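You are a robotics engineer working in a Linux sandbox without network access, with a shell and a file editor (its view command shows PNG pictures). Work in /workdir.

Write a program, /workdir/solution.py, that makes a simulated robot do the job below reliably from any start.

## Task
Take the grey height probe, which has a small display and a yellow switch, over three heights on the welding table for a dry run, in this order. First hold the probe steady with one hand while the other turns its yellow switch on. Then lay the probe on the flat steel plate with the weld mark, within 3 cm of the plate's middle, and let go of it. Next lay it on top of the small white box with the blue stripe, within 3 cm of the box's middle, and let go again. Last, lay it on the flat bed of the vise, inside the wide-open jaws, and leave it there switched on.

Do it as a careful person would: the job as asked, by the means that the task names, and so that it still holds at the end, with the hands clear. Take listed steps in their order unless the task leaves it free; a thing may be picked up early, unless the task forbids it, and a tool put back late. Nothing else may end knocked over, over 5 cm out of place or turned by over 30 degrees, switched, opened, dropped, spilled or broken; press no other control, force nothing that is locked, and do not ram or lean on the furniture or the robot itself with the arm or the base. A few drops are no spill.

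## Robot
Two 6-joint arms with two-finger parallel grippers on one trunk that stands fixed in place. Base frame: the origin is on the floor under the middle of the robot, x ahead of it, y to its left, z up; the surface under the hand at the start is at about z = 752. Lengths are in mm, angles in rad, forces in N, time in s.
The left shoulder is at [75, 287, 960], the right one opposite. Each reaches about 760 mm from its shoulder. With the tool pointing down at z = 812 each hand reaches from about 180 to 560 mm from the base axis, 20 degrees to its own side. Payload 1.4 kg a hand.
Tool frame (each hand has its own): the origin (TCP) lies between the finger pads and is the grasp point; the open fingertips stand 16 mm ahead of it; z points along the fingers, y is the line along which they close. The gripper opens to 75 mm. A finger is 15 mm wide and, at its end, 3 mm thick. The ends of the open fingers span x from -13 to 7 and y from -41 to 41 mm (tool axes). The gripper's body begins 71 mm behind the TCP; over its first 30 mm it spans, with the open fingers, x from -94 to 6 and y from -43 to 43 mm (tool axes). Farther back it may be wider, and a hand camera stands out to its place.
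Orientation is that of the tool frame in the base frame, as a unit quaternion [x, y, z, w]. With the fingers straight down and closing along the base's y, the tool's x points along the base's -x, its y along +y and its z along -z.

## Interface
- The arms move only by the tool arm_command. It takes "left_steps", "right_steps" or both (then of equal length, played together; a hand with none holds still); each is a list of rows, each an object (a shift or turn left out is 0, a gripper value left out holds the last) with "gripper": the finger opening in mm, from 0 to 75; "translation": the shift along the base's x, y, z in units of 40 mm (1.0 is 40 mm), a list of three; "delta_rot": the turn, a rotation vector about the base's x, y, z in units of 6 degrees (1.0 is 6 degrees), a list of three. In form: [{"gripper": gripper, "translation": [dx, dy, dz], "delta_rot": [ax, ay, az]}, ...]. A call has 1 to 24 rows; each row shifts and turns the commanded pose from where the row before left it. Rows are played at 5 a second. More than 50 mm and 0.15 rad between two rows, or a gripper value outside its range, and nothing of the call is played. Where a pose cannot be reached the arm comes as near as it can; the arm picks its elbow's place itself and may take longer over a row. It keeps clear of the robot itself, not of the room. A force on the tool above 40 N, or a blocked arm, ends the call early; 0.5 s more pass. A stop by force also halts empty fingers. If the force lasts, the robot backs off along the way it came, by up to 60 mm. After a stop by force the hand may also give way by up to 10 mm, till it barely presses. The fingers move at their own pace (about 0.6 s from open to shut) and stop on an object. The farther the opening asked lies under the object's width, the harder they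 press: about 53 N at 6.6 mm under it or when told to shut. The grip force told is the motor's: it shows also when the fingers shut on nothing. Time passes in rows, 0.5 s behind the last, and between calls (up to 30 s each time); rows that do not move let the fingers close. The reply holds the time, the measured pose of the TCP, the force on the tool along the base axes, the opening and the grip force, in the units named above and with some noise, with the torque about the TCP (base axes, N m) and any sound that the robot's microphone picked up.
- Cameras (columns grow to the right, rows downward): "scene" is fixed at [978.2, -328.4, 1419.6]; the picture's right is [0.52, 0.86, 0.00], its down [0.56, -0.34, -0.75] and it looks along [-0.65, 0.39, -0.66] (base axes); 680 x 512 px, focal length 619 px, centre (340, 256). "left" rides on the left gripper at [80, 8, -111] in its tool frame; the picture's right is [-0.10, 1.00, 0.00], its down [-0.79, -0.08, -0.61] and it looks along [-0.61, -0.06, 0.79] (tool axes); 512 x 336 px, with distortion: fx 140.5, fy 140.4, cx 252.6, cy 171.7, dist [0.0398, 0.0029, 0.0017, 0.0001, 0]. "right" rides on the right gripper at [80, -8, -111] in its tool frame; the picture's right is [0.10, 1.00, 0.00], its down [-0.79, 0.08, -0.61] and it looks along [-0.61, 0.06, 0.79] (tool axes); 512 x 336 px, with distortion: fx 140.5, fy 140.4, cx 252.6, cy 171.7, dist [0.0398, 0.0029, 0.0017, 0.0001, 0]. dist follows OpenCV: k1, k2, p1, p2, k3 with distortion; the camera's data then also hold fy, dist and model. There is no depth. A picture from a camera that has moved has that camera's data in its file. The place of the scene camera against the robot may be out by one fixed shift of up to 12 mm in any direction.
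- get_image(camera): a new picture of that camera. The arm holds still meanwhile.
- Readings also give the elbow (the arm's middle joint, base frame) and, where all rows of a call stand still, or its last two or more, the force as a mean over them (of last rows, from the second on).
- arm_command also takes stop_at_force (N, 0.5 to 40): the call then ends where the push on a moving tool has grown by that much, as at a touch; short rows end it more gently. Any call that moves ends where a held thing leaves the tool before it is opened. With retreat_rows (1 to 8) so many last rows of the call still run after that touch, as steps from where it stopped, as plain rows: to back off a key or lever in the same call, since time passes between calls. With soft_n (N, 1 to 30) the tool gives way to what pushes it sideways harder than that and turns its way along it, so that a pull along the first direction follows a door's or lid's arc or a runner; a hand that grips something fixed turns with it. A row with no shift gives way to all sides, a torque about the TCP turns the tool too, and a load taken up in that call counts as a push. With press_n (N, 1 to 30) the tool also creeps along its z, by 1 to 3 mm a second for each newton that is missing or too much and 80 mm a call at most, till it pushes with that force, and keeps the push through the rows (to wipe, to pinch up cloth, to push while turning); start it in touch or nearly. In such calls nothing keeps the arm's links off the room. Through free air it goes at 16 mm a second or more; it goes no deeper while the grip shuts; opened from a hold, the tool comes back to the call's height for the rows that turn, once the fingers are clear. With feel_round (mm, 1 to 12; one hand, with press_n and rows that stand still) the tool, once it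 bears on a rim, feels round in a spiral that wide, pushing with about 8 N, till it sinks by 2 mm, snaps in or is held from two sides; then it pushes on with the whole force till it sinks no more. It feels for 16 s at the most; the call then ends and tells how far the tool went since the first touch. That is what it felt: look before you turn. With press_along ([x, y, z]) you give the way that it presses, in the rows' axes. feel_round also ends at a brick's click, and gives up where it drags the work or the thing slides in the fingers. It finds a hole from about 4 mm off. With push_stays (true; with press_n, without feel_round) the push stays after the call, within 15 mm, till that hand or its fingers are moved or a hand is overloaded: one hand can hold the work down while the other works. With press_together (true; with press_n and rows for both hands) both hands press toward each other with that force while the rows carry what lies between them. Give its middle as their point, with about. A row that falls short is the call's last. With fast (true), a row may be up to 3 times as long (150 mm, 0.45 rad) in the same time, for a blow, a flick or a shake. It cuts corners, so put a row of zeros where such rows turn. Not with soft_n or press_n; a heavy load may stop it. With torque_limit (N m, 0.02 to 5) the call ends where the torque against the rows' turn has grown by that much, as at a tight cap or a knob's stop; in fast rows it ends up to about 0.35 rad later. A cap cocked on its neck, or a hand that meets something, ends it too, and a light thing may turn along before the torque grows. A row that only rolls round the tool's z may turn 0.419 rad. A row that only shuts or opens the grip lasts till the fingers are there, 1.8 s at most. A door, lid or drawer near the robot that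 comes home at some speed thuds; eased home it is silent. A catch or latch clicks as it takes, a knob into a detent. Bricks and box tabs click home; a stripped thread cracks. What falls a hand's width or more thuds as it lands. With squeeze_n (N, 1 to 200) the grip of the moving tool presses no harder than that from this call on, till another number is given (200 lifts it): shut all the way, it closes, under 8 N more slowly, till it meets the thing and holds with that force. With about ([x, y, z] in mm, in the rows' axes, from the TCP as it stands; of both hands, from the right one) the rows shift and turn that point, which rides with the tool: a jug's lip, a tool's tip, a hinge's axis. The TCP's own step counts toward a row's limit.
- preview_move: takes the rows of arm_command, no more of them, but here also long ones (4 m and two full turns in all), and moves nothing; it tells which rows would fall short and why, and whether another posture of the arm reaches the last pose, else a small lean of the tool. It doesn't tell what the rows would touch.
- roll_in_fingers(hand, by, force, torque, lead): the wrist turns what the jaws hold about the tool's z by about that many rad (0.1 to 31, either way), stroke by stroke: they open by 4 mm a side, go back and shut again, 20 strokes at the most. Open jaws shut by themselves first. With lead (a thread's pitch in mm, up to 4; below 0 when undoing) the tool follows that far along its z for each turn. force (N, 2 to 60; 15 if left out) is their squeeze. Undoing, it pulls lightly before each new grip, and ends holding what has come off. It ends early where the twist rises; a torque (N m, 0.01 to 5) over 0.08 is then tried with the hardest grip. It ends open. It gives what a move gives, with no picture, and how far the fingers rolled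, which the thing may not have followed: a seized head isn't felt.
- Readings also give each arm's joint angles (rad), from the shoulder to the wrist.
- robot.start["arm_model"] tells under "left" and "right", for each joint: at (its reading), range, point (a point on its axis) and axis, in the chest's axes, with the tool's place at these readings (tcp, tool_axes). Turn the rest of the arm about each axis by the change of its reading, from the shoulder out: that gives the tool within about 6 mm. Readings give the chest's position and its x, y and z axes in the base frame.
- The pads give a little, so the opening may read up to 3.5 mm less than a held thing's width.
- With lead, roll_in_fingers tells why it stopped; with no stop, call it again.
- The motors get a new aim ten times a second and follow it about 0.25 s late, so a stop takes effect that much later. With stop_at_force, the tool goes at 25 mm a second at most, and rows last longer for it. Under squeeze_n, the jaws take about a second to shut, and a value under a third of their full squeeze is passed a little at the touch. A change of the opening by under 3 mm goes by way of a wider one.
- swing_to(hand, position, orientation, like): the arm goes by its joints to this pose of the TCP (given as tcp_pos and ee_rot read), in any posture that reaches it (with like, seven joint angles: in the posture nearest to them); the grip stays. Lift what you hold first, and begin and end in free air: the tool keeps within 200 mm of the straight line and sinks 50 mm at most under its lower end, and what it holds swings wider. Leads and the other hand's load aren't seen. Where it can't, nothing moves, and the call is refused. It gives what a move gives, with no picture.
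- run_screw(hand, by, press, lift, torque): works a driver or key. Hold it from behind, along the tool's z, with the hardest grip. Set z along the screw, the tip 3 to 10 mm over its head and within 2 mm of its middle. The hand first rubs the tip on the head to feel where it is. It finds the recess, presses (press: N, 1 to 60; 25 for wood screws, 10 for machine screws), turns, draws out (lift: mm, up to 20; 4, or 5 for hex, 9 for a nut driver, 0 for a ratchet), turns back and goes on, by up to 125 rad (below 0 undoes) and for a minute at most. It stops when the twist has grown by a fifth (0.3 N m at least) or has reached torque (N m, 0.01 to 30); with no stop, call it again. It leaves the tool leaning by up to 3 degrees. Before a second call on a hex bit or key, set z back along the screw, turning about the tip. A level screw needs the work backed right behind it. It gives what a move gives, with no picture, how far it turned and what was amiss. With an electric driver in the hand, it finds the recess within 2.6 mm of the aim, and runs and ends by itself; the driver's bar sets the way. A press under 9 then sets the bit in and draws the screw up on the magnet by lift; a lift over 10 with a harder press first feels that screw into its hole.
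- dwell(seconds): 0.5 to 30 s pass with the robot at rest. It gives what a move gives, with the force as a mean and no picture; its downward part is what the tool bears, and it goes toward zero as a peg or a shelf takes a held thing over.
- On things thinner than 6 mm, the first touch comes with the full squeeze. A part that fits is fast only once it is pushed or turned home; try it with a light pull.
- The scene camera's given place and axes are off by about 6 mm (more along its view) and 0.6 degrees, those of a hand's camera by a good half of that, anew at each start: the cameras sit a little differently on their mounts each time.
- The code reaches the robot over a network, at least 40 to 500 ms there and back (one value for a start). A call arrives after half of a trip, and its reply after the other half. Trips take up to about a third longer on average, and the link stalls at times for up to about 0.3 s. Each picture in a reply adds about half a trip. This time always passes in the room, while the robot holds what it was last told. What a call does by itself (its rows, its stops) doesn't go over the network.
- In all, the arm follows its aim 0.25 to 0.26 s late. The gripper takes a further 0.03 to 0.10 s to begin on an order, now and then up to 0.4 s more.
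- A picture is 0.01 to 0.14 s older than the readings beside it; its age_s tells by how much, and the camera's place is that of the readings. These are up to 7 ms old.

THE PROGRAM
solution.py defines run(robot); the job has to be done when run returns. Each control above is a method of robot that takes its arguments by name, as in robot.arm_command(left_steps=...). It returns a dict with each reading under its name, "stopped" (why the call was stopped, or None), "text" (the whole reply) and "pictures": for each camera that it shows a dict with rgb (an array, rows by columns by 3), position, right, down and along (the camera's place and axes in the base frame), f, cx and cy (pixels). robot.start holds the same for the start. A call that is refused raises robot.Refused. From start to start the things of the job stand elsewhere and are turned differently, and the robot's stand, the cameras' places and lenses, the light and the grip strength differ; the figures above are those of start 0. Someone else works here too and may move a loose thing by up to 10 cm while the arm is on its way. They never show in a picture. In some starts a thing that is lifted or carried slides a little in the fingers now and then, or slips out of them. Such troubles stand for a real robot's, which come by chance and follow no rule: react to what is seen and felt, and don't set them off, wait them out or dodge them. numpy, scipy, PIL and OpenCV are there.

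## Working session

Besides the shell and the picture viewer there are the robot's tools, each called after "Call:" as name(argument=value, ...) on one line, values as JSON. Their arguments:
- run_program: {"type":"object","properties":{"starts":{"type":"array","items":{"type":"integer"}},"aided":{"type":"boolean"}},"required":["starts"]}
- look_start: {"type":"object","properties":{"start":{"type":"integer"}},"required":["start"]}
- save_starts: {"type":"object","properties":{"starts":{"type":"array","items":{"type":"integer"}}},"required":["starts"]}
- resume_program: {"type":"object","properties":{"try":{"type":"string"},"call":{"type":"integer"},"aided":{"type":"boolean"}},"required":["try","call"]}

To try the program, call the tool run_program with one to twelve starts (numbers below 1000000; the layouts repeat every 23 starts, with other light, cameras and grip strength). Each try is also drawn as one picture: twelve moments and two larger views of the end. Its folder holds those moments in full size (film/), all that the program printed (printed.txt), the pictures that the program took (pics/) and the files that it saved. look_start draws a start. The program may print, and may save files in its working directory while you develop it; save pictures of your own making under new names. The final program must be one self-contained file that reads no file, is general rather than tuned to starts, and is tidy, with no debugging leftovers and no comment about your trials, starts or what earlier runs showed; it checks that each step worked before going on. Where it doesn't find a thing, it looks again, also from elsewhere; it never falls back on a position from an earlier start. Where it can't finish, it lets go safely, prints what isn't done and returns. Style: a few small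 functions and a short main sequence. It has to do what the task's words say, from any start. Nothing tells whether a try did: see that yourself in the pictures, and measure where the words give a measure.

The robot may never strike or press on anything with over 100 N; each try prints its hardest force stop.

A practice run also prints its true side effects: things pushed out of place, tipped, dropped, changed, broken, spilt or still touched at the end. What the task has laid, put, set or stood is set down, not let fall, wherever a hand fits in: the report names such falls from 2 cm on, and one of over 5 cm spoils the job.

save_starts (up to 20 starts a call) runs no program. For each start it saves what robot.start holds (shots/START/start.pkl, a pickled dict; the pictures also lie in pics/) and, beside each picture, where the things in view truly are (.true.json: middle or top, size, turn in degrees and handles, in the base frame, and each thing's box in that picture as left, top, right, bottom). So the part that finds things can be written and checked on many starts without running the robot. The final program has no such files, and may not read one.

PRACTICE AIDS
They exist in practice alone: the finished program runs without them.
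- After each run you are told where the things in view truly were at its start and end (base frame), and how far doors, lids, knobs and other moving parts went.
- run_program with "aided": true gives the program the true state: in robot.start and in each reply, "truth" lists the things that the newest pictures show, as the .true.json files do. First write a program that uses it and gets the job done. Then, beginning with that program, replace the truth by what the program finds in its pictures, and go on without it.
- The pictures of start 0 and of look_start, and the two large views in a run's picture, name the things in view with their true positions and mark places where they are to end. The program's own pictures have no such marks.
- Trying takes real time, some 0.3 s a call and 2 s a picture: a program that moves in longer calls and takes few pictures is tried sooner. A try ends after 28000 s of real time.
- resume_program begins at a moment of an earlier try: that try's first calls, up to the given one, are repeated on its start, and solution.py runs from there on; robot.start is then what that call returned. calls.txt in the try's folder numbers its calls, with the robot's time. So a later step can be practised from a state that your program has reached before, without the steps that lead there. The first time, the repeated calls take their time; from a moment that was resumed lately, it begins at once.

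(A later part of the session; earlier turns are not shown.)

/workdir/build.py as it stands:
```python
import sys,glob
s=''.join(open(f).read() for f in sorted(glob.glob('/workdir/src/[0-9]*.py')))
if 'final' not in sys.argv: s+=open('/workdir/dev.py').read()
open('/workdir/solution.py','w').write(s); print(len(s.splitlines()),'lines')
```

```bash
cd /workdir; ls; wc -l src/*.py dev.py build.py; cat src/10_head.py src/20_cam.py
```

```text
arr.py
build.py
dev.py
exp_common.py
grid.py
handgeo.py
lib.py
mont.py
pics
reg.py
runs
shots
solution.py
src
start0
summ.py
t_find.py
t_plan.py
tmp
   68 src/10_head.py
   78 src/20_cam.py
  132 src/30_find.py
  127 src/40_arm.py
  123 src/50_cell.py
  101 src/60_plan.py
  136 src/70_steps.py
   65 dev.py
    4 build.py
  834 total
"""Switch the height probe on, then lay it on the plate, on the box and in the vise.

Lengths are in mm and angles in rad. Every picture is registered on the table's
hole grid, which also tells where each hand truly is. A hand's stance is
(x, y, z, yaw, tilt): its fingers close along a level line and lean toward yaw.
"""
import itertools
from collections import namedtuple

import cv2
import numpy as np
from scipy.optimize import least_squares
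from scipy.spatial.transform import Rotation

DEG = np.pi / 180
UP = np.array([0.0, 0.0, 1.0])
TABLE, PITCH = 752.0, 50.0
PLATE_TOP, BOX_TOP, BED_TOP, GUARD_TOP, JAW_TOP = TABLE + np.array([12, 50, 50, 70, 90])
PROBE_HEIGHT, PROBE_WIDTH = 30.0, 40.0
KNOB_AT, BLADE_HEIGHT, KNOB_TRAVEL = -55.5, 18.0, 60 * DEG
WORK_AREA = np.array([480.0, -30.0, 0.0])
PEDESTAL = (np.array([0.0, 0.0, 925.0]), 0.0, 130, 420)

Thing = namedtuple("Thing", "pos yaw score")


class Trouble(Exception):
    """A step could not be done."""


# ---------------------------------------------------------------- geometry

def turn(vector):
    return Rotation.from_rotvec(vector.reshape(-1, 3)).as_matrix().reshape(vector.shape + (3,))


def heading(yaw):
    return np.stack([np.cos(yaw), np.sin(yaw), np.zeros_like(yaw)], -1)


def wrap(value, period=2 * np.pi):
    return (value + period / 2) % period - period / 2


def pose(position, rotation):
    frame = np.zeros(rotation.shape[:-2] + (4, 4))
    frame[..., :3, :3], frame[..., :3, 3], frame[..., 3, 3] = rotation, position, 1
    return frame


def tool_pose(stance):
    ahead, side, tilt = heading(stance[..., 3]), heading(stance[..., 3] + np.pi / 2), stance[..., 4:]
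    along = np.sin(tilt) * ahead - np.cos(tilt) * UP
    return pose(stance[..., :3], np.stack([np.cross(side, along), side, along], -1))


def carried(frame, points):
    """Points given in a frame, in the base frame."""
    return points @ np.swapaxes(frame[..., :3, :3], -1, -2) + frame[..., None, :3, 3]


def gap(new, old):
    """The shift and the rotation vector that lead from one pose to another."""
    spin = new[..., :3, :3] @ np.swapaxes(old[..., :3, :3], -1, -2)
    vector = Rotation.from_matrix(spin.reshape(-1, 3, 3)).as_rotvec().reshape(spin.shape[:-1])
    return np.concatenate([new[..., :3, 3] - old[..., :3, 3], vector], -1)


# ---------------------------------------------------------------- cameras

class Camera:
    """One picture with the pose and lens it was taken with."""

    def __init__(self, picture):
        self.rgb = np.ascontiguousarray(picture["rgb"])
        self.clear = np.ones(self.rgb.shape[:2], np.uint8)
        self.pos = np.array(picture["position"], float)
        self.axes = Rotation.from_matrix(np.array([picture[k] for k in ("right", "down", "along")]).T).as_matrix()
        self.focal = np.array([picture["f"], picture.get("fy", picture["f"])])
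        self.centre = np.array([picture["cx"], picture["cy"]]) - 0.5
        self.dist = np.array(picture.get("dist", np.zeros(5)), float)

    def move(self, change, pivot):
        """Shift the camera by change[:3] and turn it about the pivot by change[3:]."""
        spin = turn(change[3:])
        self.pos, self.axes = pivot + change[:3] + spin @ (self.pos - pivot), spin @ self.axes

    def project(self, points):
        local = (points - self.pos) @ self.axes
        x, y = np.moveaxis(np.clip(local[..., :2] / np.maximum(local[..., 2:], 1e-6), -4, 4), -1, 0)
        k1, k2, p1, p2, _ = self.dist
        r2 = x * x + y * y
        gain = 1 + k1 * r2 + k2 * r2 * r2 + 2 * p1 * y + 2 * p2 * x
        return np.stack([x * gain + p2 * r2, y * gain + p1 * r2], -1) * self.focal + self.centre

    def hide(self, corners):
        """Leave out the part of the picture that this convex body covers."""
        if np.all((corners - self.pos) @ self.axes[:, 2] > 0):
            cv2.fillConvexPoly(self.clear, cv2.convexHull(self.project(corners).round().astype(np.int32)), 0)

    def from_above(self, centre, half, step):
        """The picture laid onto the level plane through centre (rows along x), and where it is valid."""
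        line = np.arange(-half, half + 1) * step
        points = np.stack(np.broadcast_arrays(line[:, None], line[None], 0.0), -1) + centre
        where = self.project(points).astype(np.float32)
        return (cv2.remap(self.rgb, where, None, cv2.INTER_LINEAR, borderMode=cv2.BORDER_REPLICATE),
                cv2.remap(self.clear, where, None, cv2.INTER_NEAREST))


def spot_holes(camera, centre, radius, step=1.25):
    """Table points that look like holes: small spots of contrast in an even ring."""
    half = int(radius / step)
    rgb, valid = camera.from_above(np.r_[centre[:2], TABLE], half, step)
    grey = cv2.cvtColor(rgb, cv2.COLOR_RGB2GRAY)
    light = np.log(grey + np.float32(25))
    contrast = np.abs(light - np.log(cv2.medianBlur(grey, 13) + np.float32(25)))
    spot = cv2.GaussianBlur(contrast, (0, 0), 2.6 / step)
    ring = (np.abs(np.hypot(*np.mgrid[-12:13, -12:13]) * step - 12) < 3).astype(np.float32)
    busy, mean, square = (cv2.filter2D(image, -1, ring / ring.sum()) for image in (contrast, light, light * light))
    even = (spot > np.maximum(0.025, 4 * busy)) & (spot * spot > 1.3 * (square - mean * mean))
    found = even & (spot == cv2.dilate(spot, np.ones((17, 17)))) & (cv2.erode(valid, np.ones((7, 7))) > 0)
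    return np.c_[(np.argwhere(found) - half) * step + centre[:2], np.full(found.sum(), TABLE)]


def fit_grid(camera, spots, pivot, corner, angle, height):
    """The camera move that puts the spots on the grid through corner, its covariance, and those holes; or None."""
    def on_table(change):
        spin = turn(change[..., 3:])
        eye = (pivot + change[..., :3] + spin @ (camera.pos - pivot))[..., None, :]
        rays = (spots - camera.pos) @ np.swapaxes(spin, -1, -2)
        return eye[..., :2] - rays[..., :2] / rays[..., 2:] * (eye[..., 2:] - TABLE) - corner

    tries = np.array(list(itertools.product([0], [0], np.linspace(-height, height, 7), *[np.linspace(-angle, angle, 11)] * 3)))
    waves = np.exp(-2j * np.pi / PITCH * on_table(tries)).sum(1)
    best = np.abs(waves).sum(1).argmax()
    change = np.r_[np.angle(waves[best]) * PITCH / (2 * np.pi), tries[best, 2:]]
    for limit in (8, 5, 3.5):
        nodes = np.round(on_table(change) / PITCH) * PITCH
        good = np.hypot(*(on_table(change) - nodes).T) < limit
        if good.sum() < 10 + 0.1 * len(spots):
            return None
        fit = least_squares(lambda x: (on_table(x) - nodes)[good].ravel(), change, loss="soft_l1", x_scale=[1] * 3 + [0.01] * 3)
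        change = fit.x
    return change, np.linalg.pinv(fit.jac.T @ fit.jac), nodes[good] + corner
```

```bash
cd /workdir; cat src/30_find.py src/40_arm.py
```

```text
# ---------------------------------------------------------------- finding things

class Sheet:
    """A picture seen from above in a thing's own axes (u ahead, v to its left), for all shifts at once."""

    def __init__(self, camera, centre, reach, size, step):
        self.camera, self.centre, self.step = camera, centre, step
        self.shifts = int(reach / step)
        self.half = self.shifts + int(size / step) + 2
        self.planes = {}

    def cues(self, height, yaw):
        """Maps of brightness, colours and edges on the level plane this far above the centre."""
        if height not in self.planes:
            rgb, valid = self.camera.from_above(self.centre + height * UP, self.half, self.step)
            red, green, blue = cv2.split(np.log(cv2.GaussianBlur(rgb.astype(np.float32), (0, 0), 1 / self.step) + 12))
            self.planes[height] = cv2.merge([(red + green + blue) / 3, red - green, green - blue, valid.astype(np.float32)])
        spin = cv2.getRotationMatrix2D((self.half, self.half), -yaw / DEG, 1)
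        light, red, yellow, valid = cv2.split(cv2.warpAffine(self.planes[height], spin, (2 * self.half + 1,) * 2))
        du, dv = (1 - 0.02 / (0.02 + np.abs(slope)) for slope in np.gradient(light, self.step))
        return dict(light=light, red=red, yellow=yellow, across=du - dv / 2, along=dv - du / 2, rough=du + dv,
                    valid=valid > 0.99)

    def means(self, height, yaw):
        """A function that gives the mean of a cue over a rectangle (nan where that is mostly hidden)."""
        cues = self.cues(height, yaw)
        sums = {"valid": cv2.integral(cues["valid"].astype(np.uint8))}

        def total(name, u0, u1, v0, v1):
            if name not in sums:
                sums[name] = cv2.integral(cues[name] * cues["valid"])
            first = self.half - self.shifts + np.round(np.array([u0, u1, v0, v1]) / self.step).astype(int) + [0, 1, 0, 1]
            a, b, c, d = (slice(k, k + 2 * self.shifts + 1) for k in first)
            return sums[name][b, d] - sums[name][a, d] - sums[name][b, c] + sums[name][a, c]

        def mean(name, u0, u1, v0, v1):
            count = total("valid", u0, u1, v0, v1)
            enough = count * self.step ** 2 > 0.25 * (u1 - u0) * (v1 - v0)
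            return total(name, u0, u1, v0, v1) / np.where(enough, count, np.nan)
        return mean


def evidence(value, full):
    """A cue as a vote from -1 to 1; what is hidden does not vote."""
    return np.nan_to_num(np.tanh(value / full))


def agreement(votes, other_votes):
    """High only where both kinds of cue are there."""
    return np.sqrt(np.maximum(np.mean(votes, 0), 0) * np.maximum(np.mean(other_votes, 0), 0))


def rate_probe(sheet, yaw):
    """A pale display on a dark top, and a yellow knob behind it."""
    top, knob = sheet.means(0, yaw), sheet.means(6, yaw)
    rims = [top("light", -17, 46, 7, 10) - top("light", -17, 46, 12, 15),
            top("light", -17, 46, -10, -7) - top("light", -17, 46, -15, -12),
            top("light", -17.5, -14.5, -9, 9) - top("light", -22.5, -19.5, -9, 9),
            top("light", 43.5, 46.5, -9, 9) - top("light", 48.5, 51.5, -9, 9)]
    yellow = knob("yellow", KNOB_AT - 8, KNOB_AT + 8, -8, 8) - top("yellow", -34, -24, -14, 14)
    return agreement([evidence(rim, 0.7) for rim in rims], [evidence(yellow, 0.5)])


def rate_plate(sheet, yaw):
    """A smooth rectangle with a weld line down its middle."""
    top = sheet.means(0, yaw)
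    lines = [top("along", -66, 66, v - 2, v + 2) for v in (-50, 50)] + [top("along", -52, 52, -2, 2)]
    lines += [top("across", u - 2, u + 2, -46, 46) for u in (-70, 70)]
    rough = np.fmax(top("rough", -62, 62, 22, 42), top("rough", -62, 62, -42, -22))
    return sum(evidence(line, 0.25) for line in lines) / 5 - evidence(rough, 2)


def rate_box(sheet, yaw):
    """A white label with a blue stripe along one side and a red line of text."""
    top = sheet.means(0, yaw)

    def blue(*area):
        return -top("yellow", *area) - top("red", *area)
    stripe = [blue(0, 44, 18, 29) - blue(0, 44, 3, 14), blue(-44, 0, 18, 29) - blue(-44, 0, 3, 14),
              blue(36, 44, 18, 29) - blue(46, 54, 18, 29), blue(0, 44, 24, 29) - blue(0, 44, 31, 36),
              top("light", -42, 42, -29, -24) - top("light", 0, 44, 18, 29)]
    text = top("red", -26, 26, -22, -11) - np.fmax(top("red", -26, 26, -3, 10), top("red", -26, 26, -29, -25))
    return agreement([evidence(cue, 0.4) for cue in stripe], [evidence(text, 0.08)])


def rate_vise(sheet, yaw):
    """The edges of two jaws, a dark bed between them and a screw behind; u runs toward the fixed jaw."""
    bed, screw, top = (sheet.means(height, yaw) for height in (0, 19, JAW_TOP - BED_TOP))
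    lines = [top("across", u - 2, u + 2, -40, 40) for u in (74, 48.5, -51.5, -74, -138.5, -160.5)]
    lines += [top("along", u0, u1, v - 2, v + 2) for u0, u1 in ((51, 72), (-72, -53)) for v in (-43.5, 43.5)]
    lines += [bed("along", -45, 45, v - 2, v + 2) for v in (-43.5, 43.5)]
    dark = np.fmax(bed("light", -45, 45, 50, 70), bed("light", -45, 45, -70, -50)) - bed("light", -35, 35, -35, 35)
    thread = screw("rough", -215, -180, -8, 8) - np.fmin(screw("rough", -215, -180, 14, 30), screw("rough", -215, -180, -30, -14))
    return np.mean([evidence(cue, 0.3) for cue in lines + [dark, dark, thread, thread]], 0)


def rate_guard(sheet, yaw):
    """A bright straight edge on top of a pale upright panel."""
    top, panel = sheet.means(0, yaw), sheet.means(-30, yaw)

    def ridge(u0, u1):
        return top("light", u0, u1, -2, 2) - np.fmax(top("light", u0, u1, 4, 8), top("light", u0, u1, -8, -4))
    edge = [ridge(-62, -22), ridge(-20, 20), ridge(22, 62)]
    pale = [panel("light", *inside, -2, 2) - panel("light", *outside, -2, 2)
            for inside, outside in (((-60, -30), (-90, -72)), ((30, 60), (72, 90)))]
    return agreement([evidence(cue, 0.2) for cue in edge], [evidence(cue, 0.4) for cue in pale])


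# How each thing is rated, how far it extends from its middle, the height of its top, and the least score that counts.
Kind = namedtuple("Kind", "rate size top least")
KINDS = {"probe": Kind(rate_probe, 70, TABLE + PROBE_HEIGHT, 0.5), "plate": Kind(rate_plate, 90, PLATE_TOP, 0.5),
         "box": Kind(rate_box, 66, BOX_TOP, 0.5), "vise": Kind(rate_vise, 218, BED_TOP, 0.5),
         "guard": Kind(rate_guard, 92, GUARD_TOP, 0.6)}


def best_match(cameras, kind, centre, reach, yaws, step):
    sheets = [Sheet(camera, centre, reach, KINDS[kind].size, step) for camera in cameras]
    best = Thing(centre, 0.0, -1.0)
    for yaw in yaws:
        score = np.linalg.norm([np.maximum(KINDS[kind].rate(sheet, yaw), 0) for sheet in sheets], axis=0)
        if score.max() > best.score:
            u, v = (np.array(np.unravel_index(score.argmax(), score.shape)) - sheets[0].shifts) * step
            best = Thing(centre + u * heading(yaw) + v * heading(yaw + np.pi / 2), wrap(yaw), score.max())
    return best


def match(cameras, kind, centre, reach):
    """The best place for a thing's top, within reach of centre and at its height."""
    rough = best_match(cameras, kind, centre, reach, np.arange(0, 360, 6) * DEG, 2.0)
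    return best_match(cameras, kind, rough.pos, 5, rough.yaw + np.arange(-4, 4.1, 0.5) * DEG, 0.5)


# ---------------------------------------------------------------- arms

JOINT_STEP = np.array([0.08, 0.05, 0.045, 0.08, 0.1, 0.12])  # the most that a joint turns in one row


def between(start, end, step=25.0, angle=0.1):
    """Stances along the straight way from one to another."""
    count = int(max(np.linalg.norm((end - start)[:3]) / step, np.linalg.norm((end - start)[3:]) / angle)) + 1
    return np.linspace(start, end, count + 1)[1:]


def raised(stance, height):
    return stance + [0, 0, height, 0, 0]


class Arm:
    """One arm: its kinematics, the errors of its readings, and its moves."""

    def __init__(self, robot, side):
        start, model = robot.start, robot.start["arm_model"][side]
        self.robot, self.side, self.used = robot, side, np.any(model["axis"], 1)
        self.home, self.limits, self.points, axes = (np.array(model[key])[self.used] for key in ("at", "range", "point", "axis"))
        self.axes = axes / np.linalg.norm(axes, axis=1, keepdims=True)
        self.chest = pose(start["chest position"], np.transpose(start["chest axes"]))
        self.tool = pose(model["tcp"], Rotation.from_matrix(np.transpose(model["tool_axes"])).as_matrix())
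        self.base = carried(self.chest, self.points)[0]
        self.error = np.zeros(12)  # six joint offsets, a shift of the arm's base and one of its camera
        self.doubt = np.diag([0.015, 0.02, 0.03, 0.035, 0.035, 0.05, 5, 5, 2, 2, 2, 2]) ** 2
        self.lag = np.zeros(6)  # how far the joints' aims lead their readings
        self.read(start)
        self.aim = self.chain(self.joints)[0]
        self.stance = np.r_[self.true_pose()[:3, 3], 0, 0]

    def read(self, reply):
        self.joints = np.array(reply[self.side + "_joint angles"])[self.used]
        self.opening = reply[self.side + "_opening"]

    def chain(self, joints):
        """The tool's pose at these joint angles, and its Jacobian."""
        frame, points, axes = self.chest, [], []
        for k, (point, axis) in enumerate(zip(self.points, self.axes)):
            spin = turn((joints[..., k, None] - self.home[k]) * axis)
            frame = frame @ pose(point - spin @ point, spin)
            points.append(frame[..., :3, :3] @ point + frame[..., :3, 3])
            axes.append(frame[..., :3, :3] @ axis)
        frame, points, axes = frame @ self.tool, np.stack(points, -1), np.stack(axes, -1)
        return frame, np.concatenate([np.cross(axes, frame[..., :3, 3:] - points, axis=-2), axes], -2)

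    def true_pose(self):
        frame = self.chain(self.joints + self.error[:6])[0]
        return pose(frame[:3, 3] + self.error[6:9], frame[:3, :3])

    def place_camera(self, camera):
        """Move a camera from where the readings put it to where it is reckoned to be."""
        read, true = self.chain(self.joints)[0], self.true_pose()
        camera.move(gap(true, read) + np.r_[true[:3, :3] @ self.error[9:], 0, 0, 0], read[:3, 3])

    def learn(self, miss, noise):
        """Kalman update of the errors from how far the hand's camera was off; False if that is not credible."""
        frame, slope = self.chain(self.joints + self.error[:6])
        slope = np.c_[slope, np.eye(6, 3), np.eye(6, 3) @ frame[:3, :3]]
        doubt = self.doubt + np.diag([0.001] * 3 + [0.004] * 3 + [0.7] * 3 + [0] * 3) ** 2
        weight = np.linalg.inv(slope @ doubt @ slope.T + 4 * noise + np.diag([0.5] * 3 + [0.003] * 3) ** 2)
        if miss @ weight @ miss > 60:
            return False
        gain = doubt @ slope.T @ weight
        self.error, self.doubt = self.error + gain @ miss, doubt - gain @ slope @ doubt
        return True

    def bearing(self, stances):
        return np.arctan2(stances[..., 1] - self.base[1], stances[..., 0] - self.base[0])

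    def solve(self, stances):
        """The joint readings at which the hand truly takes these stances, and how far they keep from the limits."""
        wanted, scale = tool_pose(stances - np.r_[self.error[6:9], 0, 0]), np.repeat([1, 200], 3)
        joints = np.zeros(stances.shape[:-1] + (6,)) + [0, 0.6, 1.4, 0.8, np.pi / 2, 0]
        joints[..., 0] = self.bearing(stances) * self.axes[0, 2]
        joints[..., 5] = wrap(stances[..., 3] - self.bearing(stances)) * self.axes[5, 2]
        for _ in range(14):
            frame, slope = self.chain(joints)
            miss, across = gap(wanted, frame) * scale, np.swapaxes(slope, -1, -2) * scale
            step = np.linalg.solve(across @ np.swapaxes(across, -1, -2) + 100 * np.eye(6), across @ miss[..., None])[..., 0]
            joints = np.clip(joints + step / np.maximum(1, 2 * np.abs(step).max(-1, keepdims=True)), *self.limits.T)
        room = np.minimum(joints - self.limits[:, 0] - [0, 0, 0.45, 0, 0, 0], self.limits[:, 1] - joints).min(-1)
        return joints - self.error[:6], np.where(np.linalg.norm(miss, axis=-1) < 1, room, -1)

    def play(self, rows, **options):
        """Send rows; False if the robot stopped short of their end."""
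        for first in range(0, len(rows), 24):
            reply = self.robot.arm_command(**{self.side + "_steps": rows[first:first + 24]}, **options)
            self.read(reply)
            if reply["stopped"] or "out of reach" in reply["text"]:
                self.aim, self.lag = self.chain(self.joints)[0], np.zeros(6)
                self.stance = np.r_[self.true_pose()[:3, 3], self.stance[3:]]
                return False
        return True

    def follow(self, stances):
        """Go through stances, slowly enough for the elbow to keep up with its motor."""
        goals = self.solve(stances)[0] + self.lag
        rows = []
        for start, goal in zip([self.joints + self.lag, *goals], goals):
            count = int(np.max(np.abs(goal - start) / JOINT_STEP)) + 1
            for aim in self.chain(np.linspace(start, goal, count + 1)[1:])[0]:
                step, self.aim = gap(aim, self.aim), aim
                parts = int(max(np.linalg.norm(step[:3]) / 45, np.linalg.norm(step[3:]) / 0.14)) + 1
                rows += [{"translation": list(step[:3] / 40 / parts), "delta_rot": list(step[3:] / (6 * DEG) / parts)}] * parts
        self.stance = stances[-1]
        return self.play(rows)

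    def miss(self):
        return gap(tool_pose(self.stance), self.true_pose())

    def glide(self, stance, step=15.0, within=2.0):
        """Go straight to a stance in short moves that make up for the joints' friction; False if held back."""
        for goal in [*between(self.stance, stance, step), stance, stance, stance]:
            self.lag = np.clip(self.lag + self.solve(self.stance)[0] - self.joints, -0.04, 0.04)
            if not self.follow(goal[None]):
                return False
            if np.allclose(goal, stance) and np.linalg.norm(self.miss() * np.repeat([1, 100], 3)) < within:
                break
        return np.linalg.norm(self.miss()[:3]) < 6

    def grip(self, opening):
        return self.play([{"gripper": opening}] * 3)
```

```bash
cd /workdir; cat src/50_cell.py src/60_plan.py
```

```text
# ---------------------------------------------------------------- the table and what is on it

# Upright blocks in a thing's own axes: from u, to u, half width, top (above the thing's place).
BLOCKS = {"probe": [(-76, 76, 20, 0), (KNOB_AT - 12, KNOB_AT + 12, 12, BLADE_HEIGHT)],
          "plate": [(-70, 70, 50, 0)], "box": [(-45, 45, 30, 0)], "guard": [(-75, 75, 8, 0)],
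          "vise": [(-162, 76, 45, 0), (49, 76, 45, 40), (-162, -50, 45, 40), (-320, -162, 17, 38)]}


def blocks_of(things):
    return [(thing.pos + (u0 + u1) / 2 * heading(thing.yaw) + top * UP, thing.yaw, (u1 - u0) / 2, half)
            for kind, thing in things.items() for u0, u1, half, top in BLOCKS[kind]]


def corners_of(block):
    centre, yaw, length, width = block
    return carried(pose(centre, turn(yaw * UP)), lattice((-length, length), (-width, width), (TABLE - centre[2], 0)))


def distance_to(block, points):
    centre, yaw, length, width = block
    u, v, z = np.moveaxis((points - centre) @ turn(yaw * UP), -1, 0)
    return np.maximum(np.maximum(np.abs(u) - length, np.abs(v) - width), z)


def lattice(*spans, step=np.inf):
    lines = [np.unique(np.linspace(low, high, int((high - low) / step) + 2)) for low, high in spans]
    return np.array(list(itertools.product(*lines)))


def finger_points(opening):
    """The outer face of the finger on the tool's +y side."""
    return np.vstack([lattice((-13 + 1.2 * (z - 16), 7), (opening / 2 + 3 + 0.3 * (16 - z),) * 2, (z, z), step=25)
                      for z in (16, 0, -17, -34, -52)])


def hand_points(opening):
    """The fingers, the palm, the camera with its bracket and the wrist, in the tool's frame."""
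    finger = finger_points(opening)
    return np.vstack([finger, finger * [1, -1, 1], lattice((-94, 6), (-43, 43), (-62, -62), step=30),
                      lattice((74, 98), (-20, 20), (-129, -105), step=25), lattice((6, 74), (-8, 8), (-106, -106), step=25),
                      lattice((-76, -12), (-32, 32), (-200, -130))])


class Cell:
    """The two arms, the cameras' latest pictures and what they have shown."""

    def __init__(self, robot):
        self.robot, self.things = robot, {}
        self.arms = self.left, self.right = Arm(robot, "left"), Arm(robot, "right")
        self.holes = np.zeros((41, 41), bool)  # the grid's holes seen so far, with the robot in the middle
        self.corner, self.scene_error = np.zeros(2), None

    def cells(self, points):
        index = np.clip(np.round((points[..., :2] - self.corner) / PITCH), -20, 20).astype(int) + 20
        return index[..., 0], index[..., 1]

    def picture(self, name):
        return Camera(self.robot.get_image(camera=name)["pictures"][name])

    def overview(self):
        """A picture of the fixed camera. Its first one lays down where the hole grid is."""
        camera = self.picture("scene")
        if self.scene_error is None:
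            fit = fit_grid(camera, spot_holes(camera, WORK_AREA, 600), camera.pos, 0, 2 * DEG, 24)
            if fit is None:
                raise Trouble("the table's holes are not to be seen")
            self.corner, self.scene_error = -fit[0][:2], fit[0] * [0, 0, 1, 1, 1, 1]
        camera.move(self.scene_error, camera.pos)
        spots = spot_holes(camera, WORK_AREA, 600)
        self.holes[self.cells(spots[np.hypot(*wrap(spots[:, :2] - self.corner, PITCH).T) < 3.5])] = True
        return camera

    def look(self, arm):
        """A picture of a hand's camera, which also corrects that arm's errors where it shows enough holes."""
        for _ in range(2):
            camera, tip = self.picture(arm.side), arm.true_pose()
            arm.place_camera(camera)
            for side in (1, -1):
                camera.hide(carried(tip, np.vstack([finger_points(arm.opening), finger_points(arm.opening - 12)]) * [1, side, 1]))
            angle, height = (2.5 * DEG, 9) if arm.error.any() else (9 * DEG, 15)
            fit = fit_grid(camera, spot_holes(camera, tip[:3, 3], 350), tip[:3, 3], self.corner, angle, height)
            if fit and arm.learn(*fit[:2]):
                camera.move(fit[0], tip[:3, 3])
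                self.holes[self.cells(fit[2])] = True
                break
            arm.read(self.robot.dwell(seconds=2))
        return camera

    def hide_vise(self, cameras):
        for block, camera in itertools.product(blocks_of({"vise": self.things["vise"]}), cameras):
            camera.hide(corners_of(block))

    def support(self, place):
        """The height of what a thing at this place would lie on."""
        blocks = blocks_of({kind: self.things[kind] for kind in ("plate", "box", "vise") if kind in self.things})
        return max([TABLE] + [block[0][2] for block in blocks if distance_to(block, np.r_[place[:2], 0]) < 0])

    def crowding(self, points, margin, without=()):
        """A cost for sets of points (..., n, 3) that come within margin of things, or low over table not seen to be bare."""
        blocks = blocks_of({kind: thing for kind, thing in self.things.items() if kind not in without})
        room = np.array([distance_to(block, points).min(-1) for block in blocks + [PEDESTAL]] + [points[..., 2].min(-1) - TABLE])
        cost = (np.maximum(1 - room / margin, 0) ** 2 * 10 + 100 * (room < 0)).sum(0)
        return cost + 0.2 * (self.doubtful()[self.cells(points)] & (points[..., 2] < JAW_TOP + 10)).sum(-1)

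    def doubtful(self):
        """Grid cells behind the table's front row that show no hole and belong to no known thing."""
        nodes = np.dstack([(np.dstack(np.indices(self.holes.shape)) - 20) * PITCH + self.corner, 0 * self.holes])
        known = np.any([distance_to(block, nodes) < 40 for block in blocks_of(self.things)], 0)
        return ~self.holes & ~known & (np.cumsum(self.holes.sum(1) > 3) > 0)[:, None]

    def locate(self, kind, cameras, reach=None):
        """Find a thing in these pictures, within reach of where it was or anywhere; False if it is not seen."""
        centre = self.things[kind].pos if reach else WORK_AREA
        heights = [KINDS[kind].top]
        if kind == "probe":
            heights = PROBE_HEIGHT + np.array([self.support(centre)] if reach and reach < 50 else [TABLE, PLATE_TOP, BOX_TOP])
        best = max((match(cameras, kind, np.r_[centre[:2], height], reach or 380) for height in heights), key=lambda thing: thing.score)
        if best.score < KINDS[kind].least:
            return False
        self.things[kind] = best._replace(pos=np.r_[best.pos[:2], self.support(best.pos) + PROBE_HEIGHT]) if kind == "probe" else best
        return True


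# ---------------------------------------------------------------- planning
# A spot is a pose of the probe with a cost: x, y, z of its top, yaw, cost.
# A grip is the hand's yaw against the probe's, its tilt, and how far short of the probe's middle it stands.

GRIPS = np.array(list(itertools.product((0, np.pi), np.array([-15, 0, 12, 24, 32, 38, 44, 50]) * DEG, (0, 12, 24, 36))))
STEADYING_GRIP = np.array([np.pi, 40 * DEG, 46])
GRIP_DEPTH, OPEN, HOPELESS = 8.0, 60.0, 100.0


def spot_of(thing):
    return np.r_[thing.pos, thing.yaw, 0]


def grip_stance(spot, grip):
    yaw = spot[..., 3] + grip[..., 0]
    position = spot[..., :3] - grip[..., 2:] * heading(yaw) - GRIP_DEPTH * UP
    return np.concatenate([position, np.stack(np.broadcast_arrays(yaw, grip[..., 1]), -1)], -1)


def knob_stance(spot, angle):
    """The fingertips astride the switch's blade when that is turned by angle."""
    yaw = spot[..., 3] + np.pi / 2 - angle
    position = spot[..., :3] + KNOB_AT * heading(spot[..., 3]) - 6 * heading(yaw) + (BLADE_HEIGHT + 5) * UP
    return np.concatenate([position, np.stack(np.broadcast_arrays(yaw, 42 * DEG), -1)], -1)


def probe_points(spot):
    return carried(pose(spot[..., :3], turn(spot[..., 3:4] * UP)), lattice((-76, 76), (-20, 20), (-PROBE_HEIGHT,) * 2, step=22))


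def strain(arm, stances):
    """A cost for stances near the joints' limits."""
    room = arm.solve(stances)[1]
    return np.where(room < 0.12, 10 * HOPELESS, 100 * np.maximum(0.4 - room, 0) ** 2)


def stance_cost(cell, arm, stances, opening=OPEN):
    points = carried(tool_pose(stances), hand_points(opening))
    return np.maximum(strain(arm, stances), strain(arm, raised(stances, 50))) + cell.crowding(points, 20, ["probe"])


def grip_costs(cell, spots):
    """By arm, spot and grip."""
    stances = grip_stance(spots[:, None], GRIPS)
    return np.array([stance_cost(cell, arm, stances) for arm in cell.arms]) + (GRIPS[:, 1] / 0.6) ** 2 + (GRIPS[:, 2] / 20) ** 2


def switching_cost(cell, spots):
    turning = [stance_cost(cell, cell.left, knob_stance(spots, angle), 25) for angle in np.linspace(0, KNOB_TRAVEL, 3)]
    crossed = HOPELESS * (np.abs(wrap(spots[..., 3] + 97 * DEG)) > 45 * DEG)
    return stance_cost(cell, cell.right, grip_stance(spots, STEADYING_GRIP)) + np.max(turning, 0) + crossed


def spots_on(cell, place):
    """The spots that will do on a thing, on the bare table, or on the table where both hands can work the switch."""
    if place in ("table", "switch"):
        spots = np.array([(x, y, TABLE + PROBE_HEIGHT, yaw * DEG, 0) for x in range(260, 561, 20) for y in range(-160, 321, 20)
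                          for yaw in (range(-135, -59, 15) if place == "switch" else range(0, 360, 45))])
        spots = spots[cell.holes[cell.cells(probe_points(spots))].all(-1)]
        spots[:, 4] = cell.crowding(probe_points(spots) + 2 * UP, 35, ["probe"])
        spots[:, 4] += switching_cost(cell, spots) if place == "switch" else np.hypot(spots[:, 0] - 400, spots[:, 1]) / 100
        return spots[np.argsort(spots[:, 4])[:60]]
    thing = cell.things[place]
    if place == "vise":
        inward = heading(thing.yaw + np.pi / 2) * -np.sign(heading(thing.yaw + np.pi / 2)[0])
        choices = [(shift * inward, yaw, (shift / 8) ** 2) for shift in (0, 8, 16) for yaw in (-np.pi / 2, np.pi / 2)]
    else:
        choices = [(0, yaw, 2 * np.sin(yaw) ** 2) for yaw in np.arange(0, 360, 15) * DEG]
    spots = np.array([(*thing.pos + shift + PROBE_HEIGHT * UP, thing.yaw + yaw, cost) for shift, yaw, cost in choices])
    spots[:, 4] += cell.crowding(probe_points(spots) + 2 * UP, 25, ["probe", place])
    return spots


def putting_costs(cell, places):
    """The spots of the first place and, by arm, spot and grip, what it costs to put the probe there and go on."""
    spots = spots_on(cell, places[0])
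    here = grip_costs(cell, spots)
    total = here + spots[:, 4:]
    if places[1:]:
        onward = (here + putting_costs(cell, places[1:])[1].min(1, initial=np.inf)[:, None]).min((0, 2))
        total += np.minimum(onward - onward.min(initial=np.inf), HOPELESS / 2)[:, None]
    return spots, total


def route(cell, arm, goal, height, opening, load):
    """The two corners of the clearest low way to a goal that comes down to it from at least this height."""
    ends = np.array([arm.stance, goal])
    ends[:, 3] = arm.bearing(ends) + wrap(ends[:, 3] - arm.bearing(ends))
    points, best = np.vstack([hand_points(opening), load]), (np.inf, None)
    for rise, inward in itertools.product(range(0, 140, 15), (0, 30, 80)):
        corners = ends - np.c_[inward * heading(arm.bearing(ends)), np.zeros((2, 2))]
        corners[:, 2] = np.maximum(ends[:, 2] + [15, 0], goal[2] + height + rise)
        path = np.vstack([between(a, b, 12) for a, b in itertools.pairwise([ends[0], *corners, raised(ends[1], 10)])])
        cost = strain(arm, path) / 10 + cell.crowding(carried(tool_pose(path), points), 28, ["probe"] if len(load) else [])
        if cost.max() < HOPELESS and cost.sum() + (rise + inward) / 4 < best[0]:
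            best = cost.sum() + (rise + inward) / 4, corners
    if best[1] is None:
        raise Trouble("no clear way was found")
    return best[1]
```

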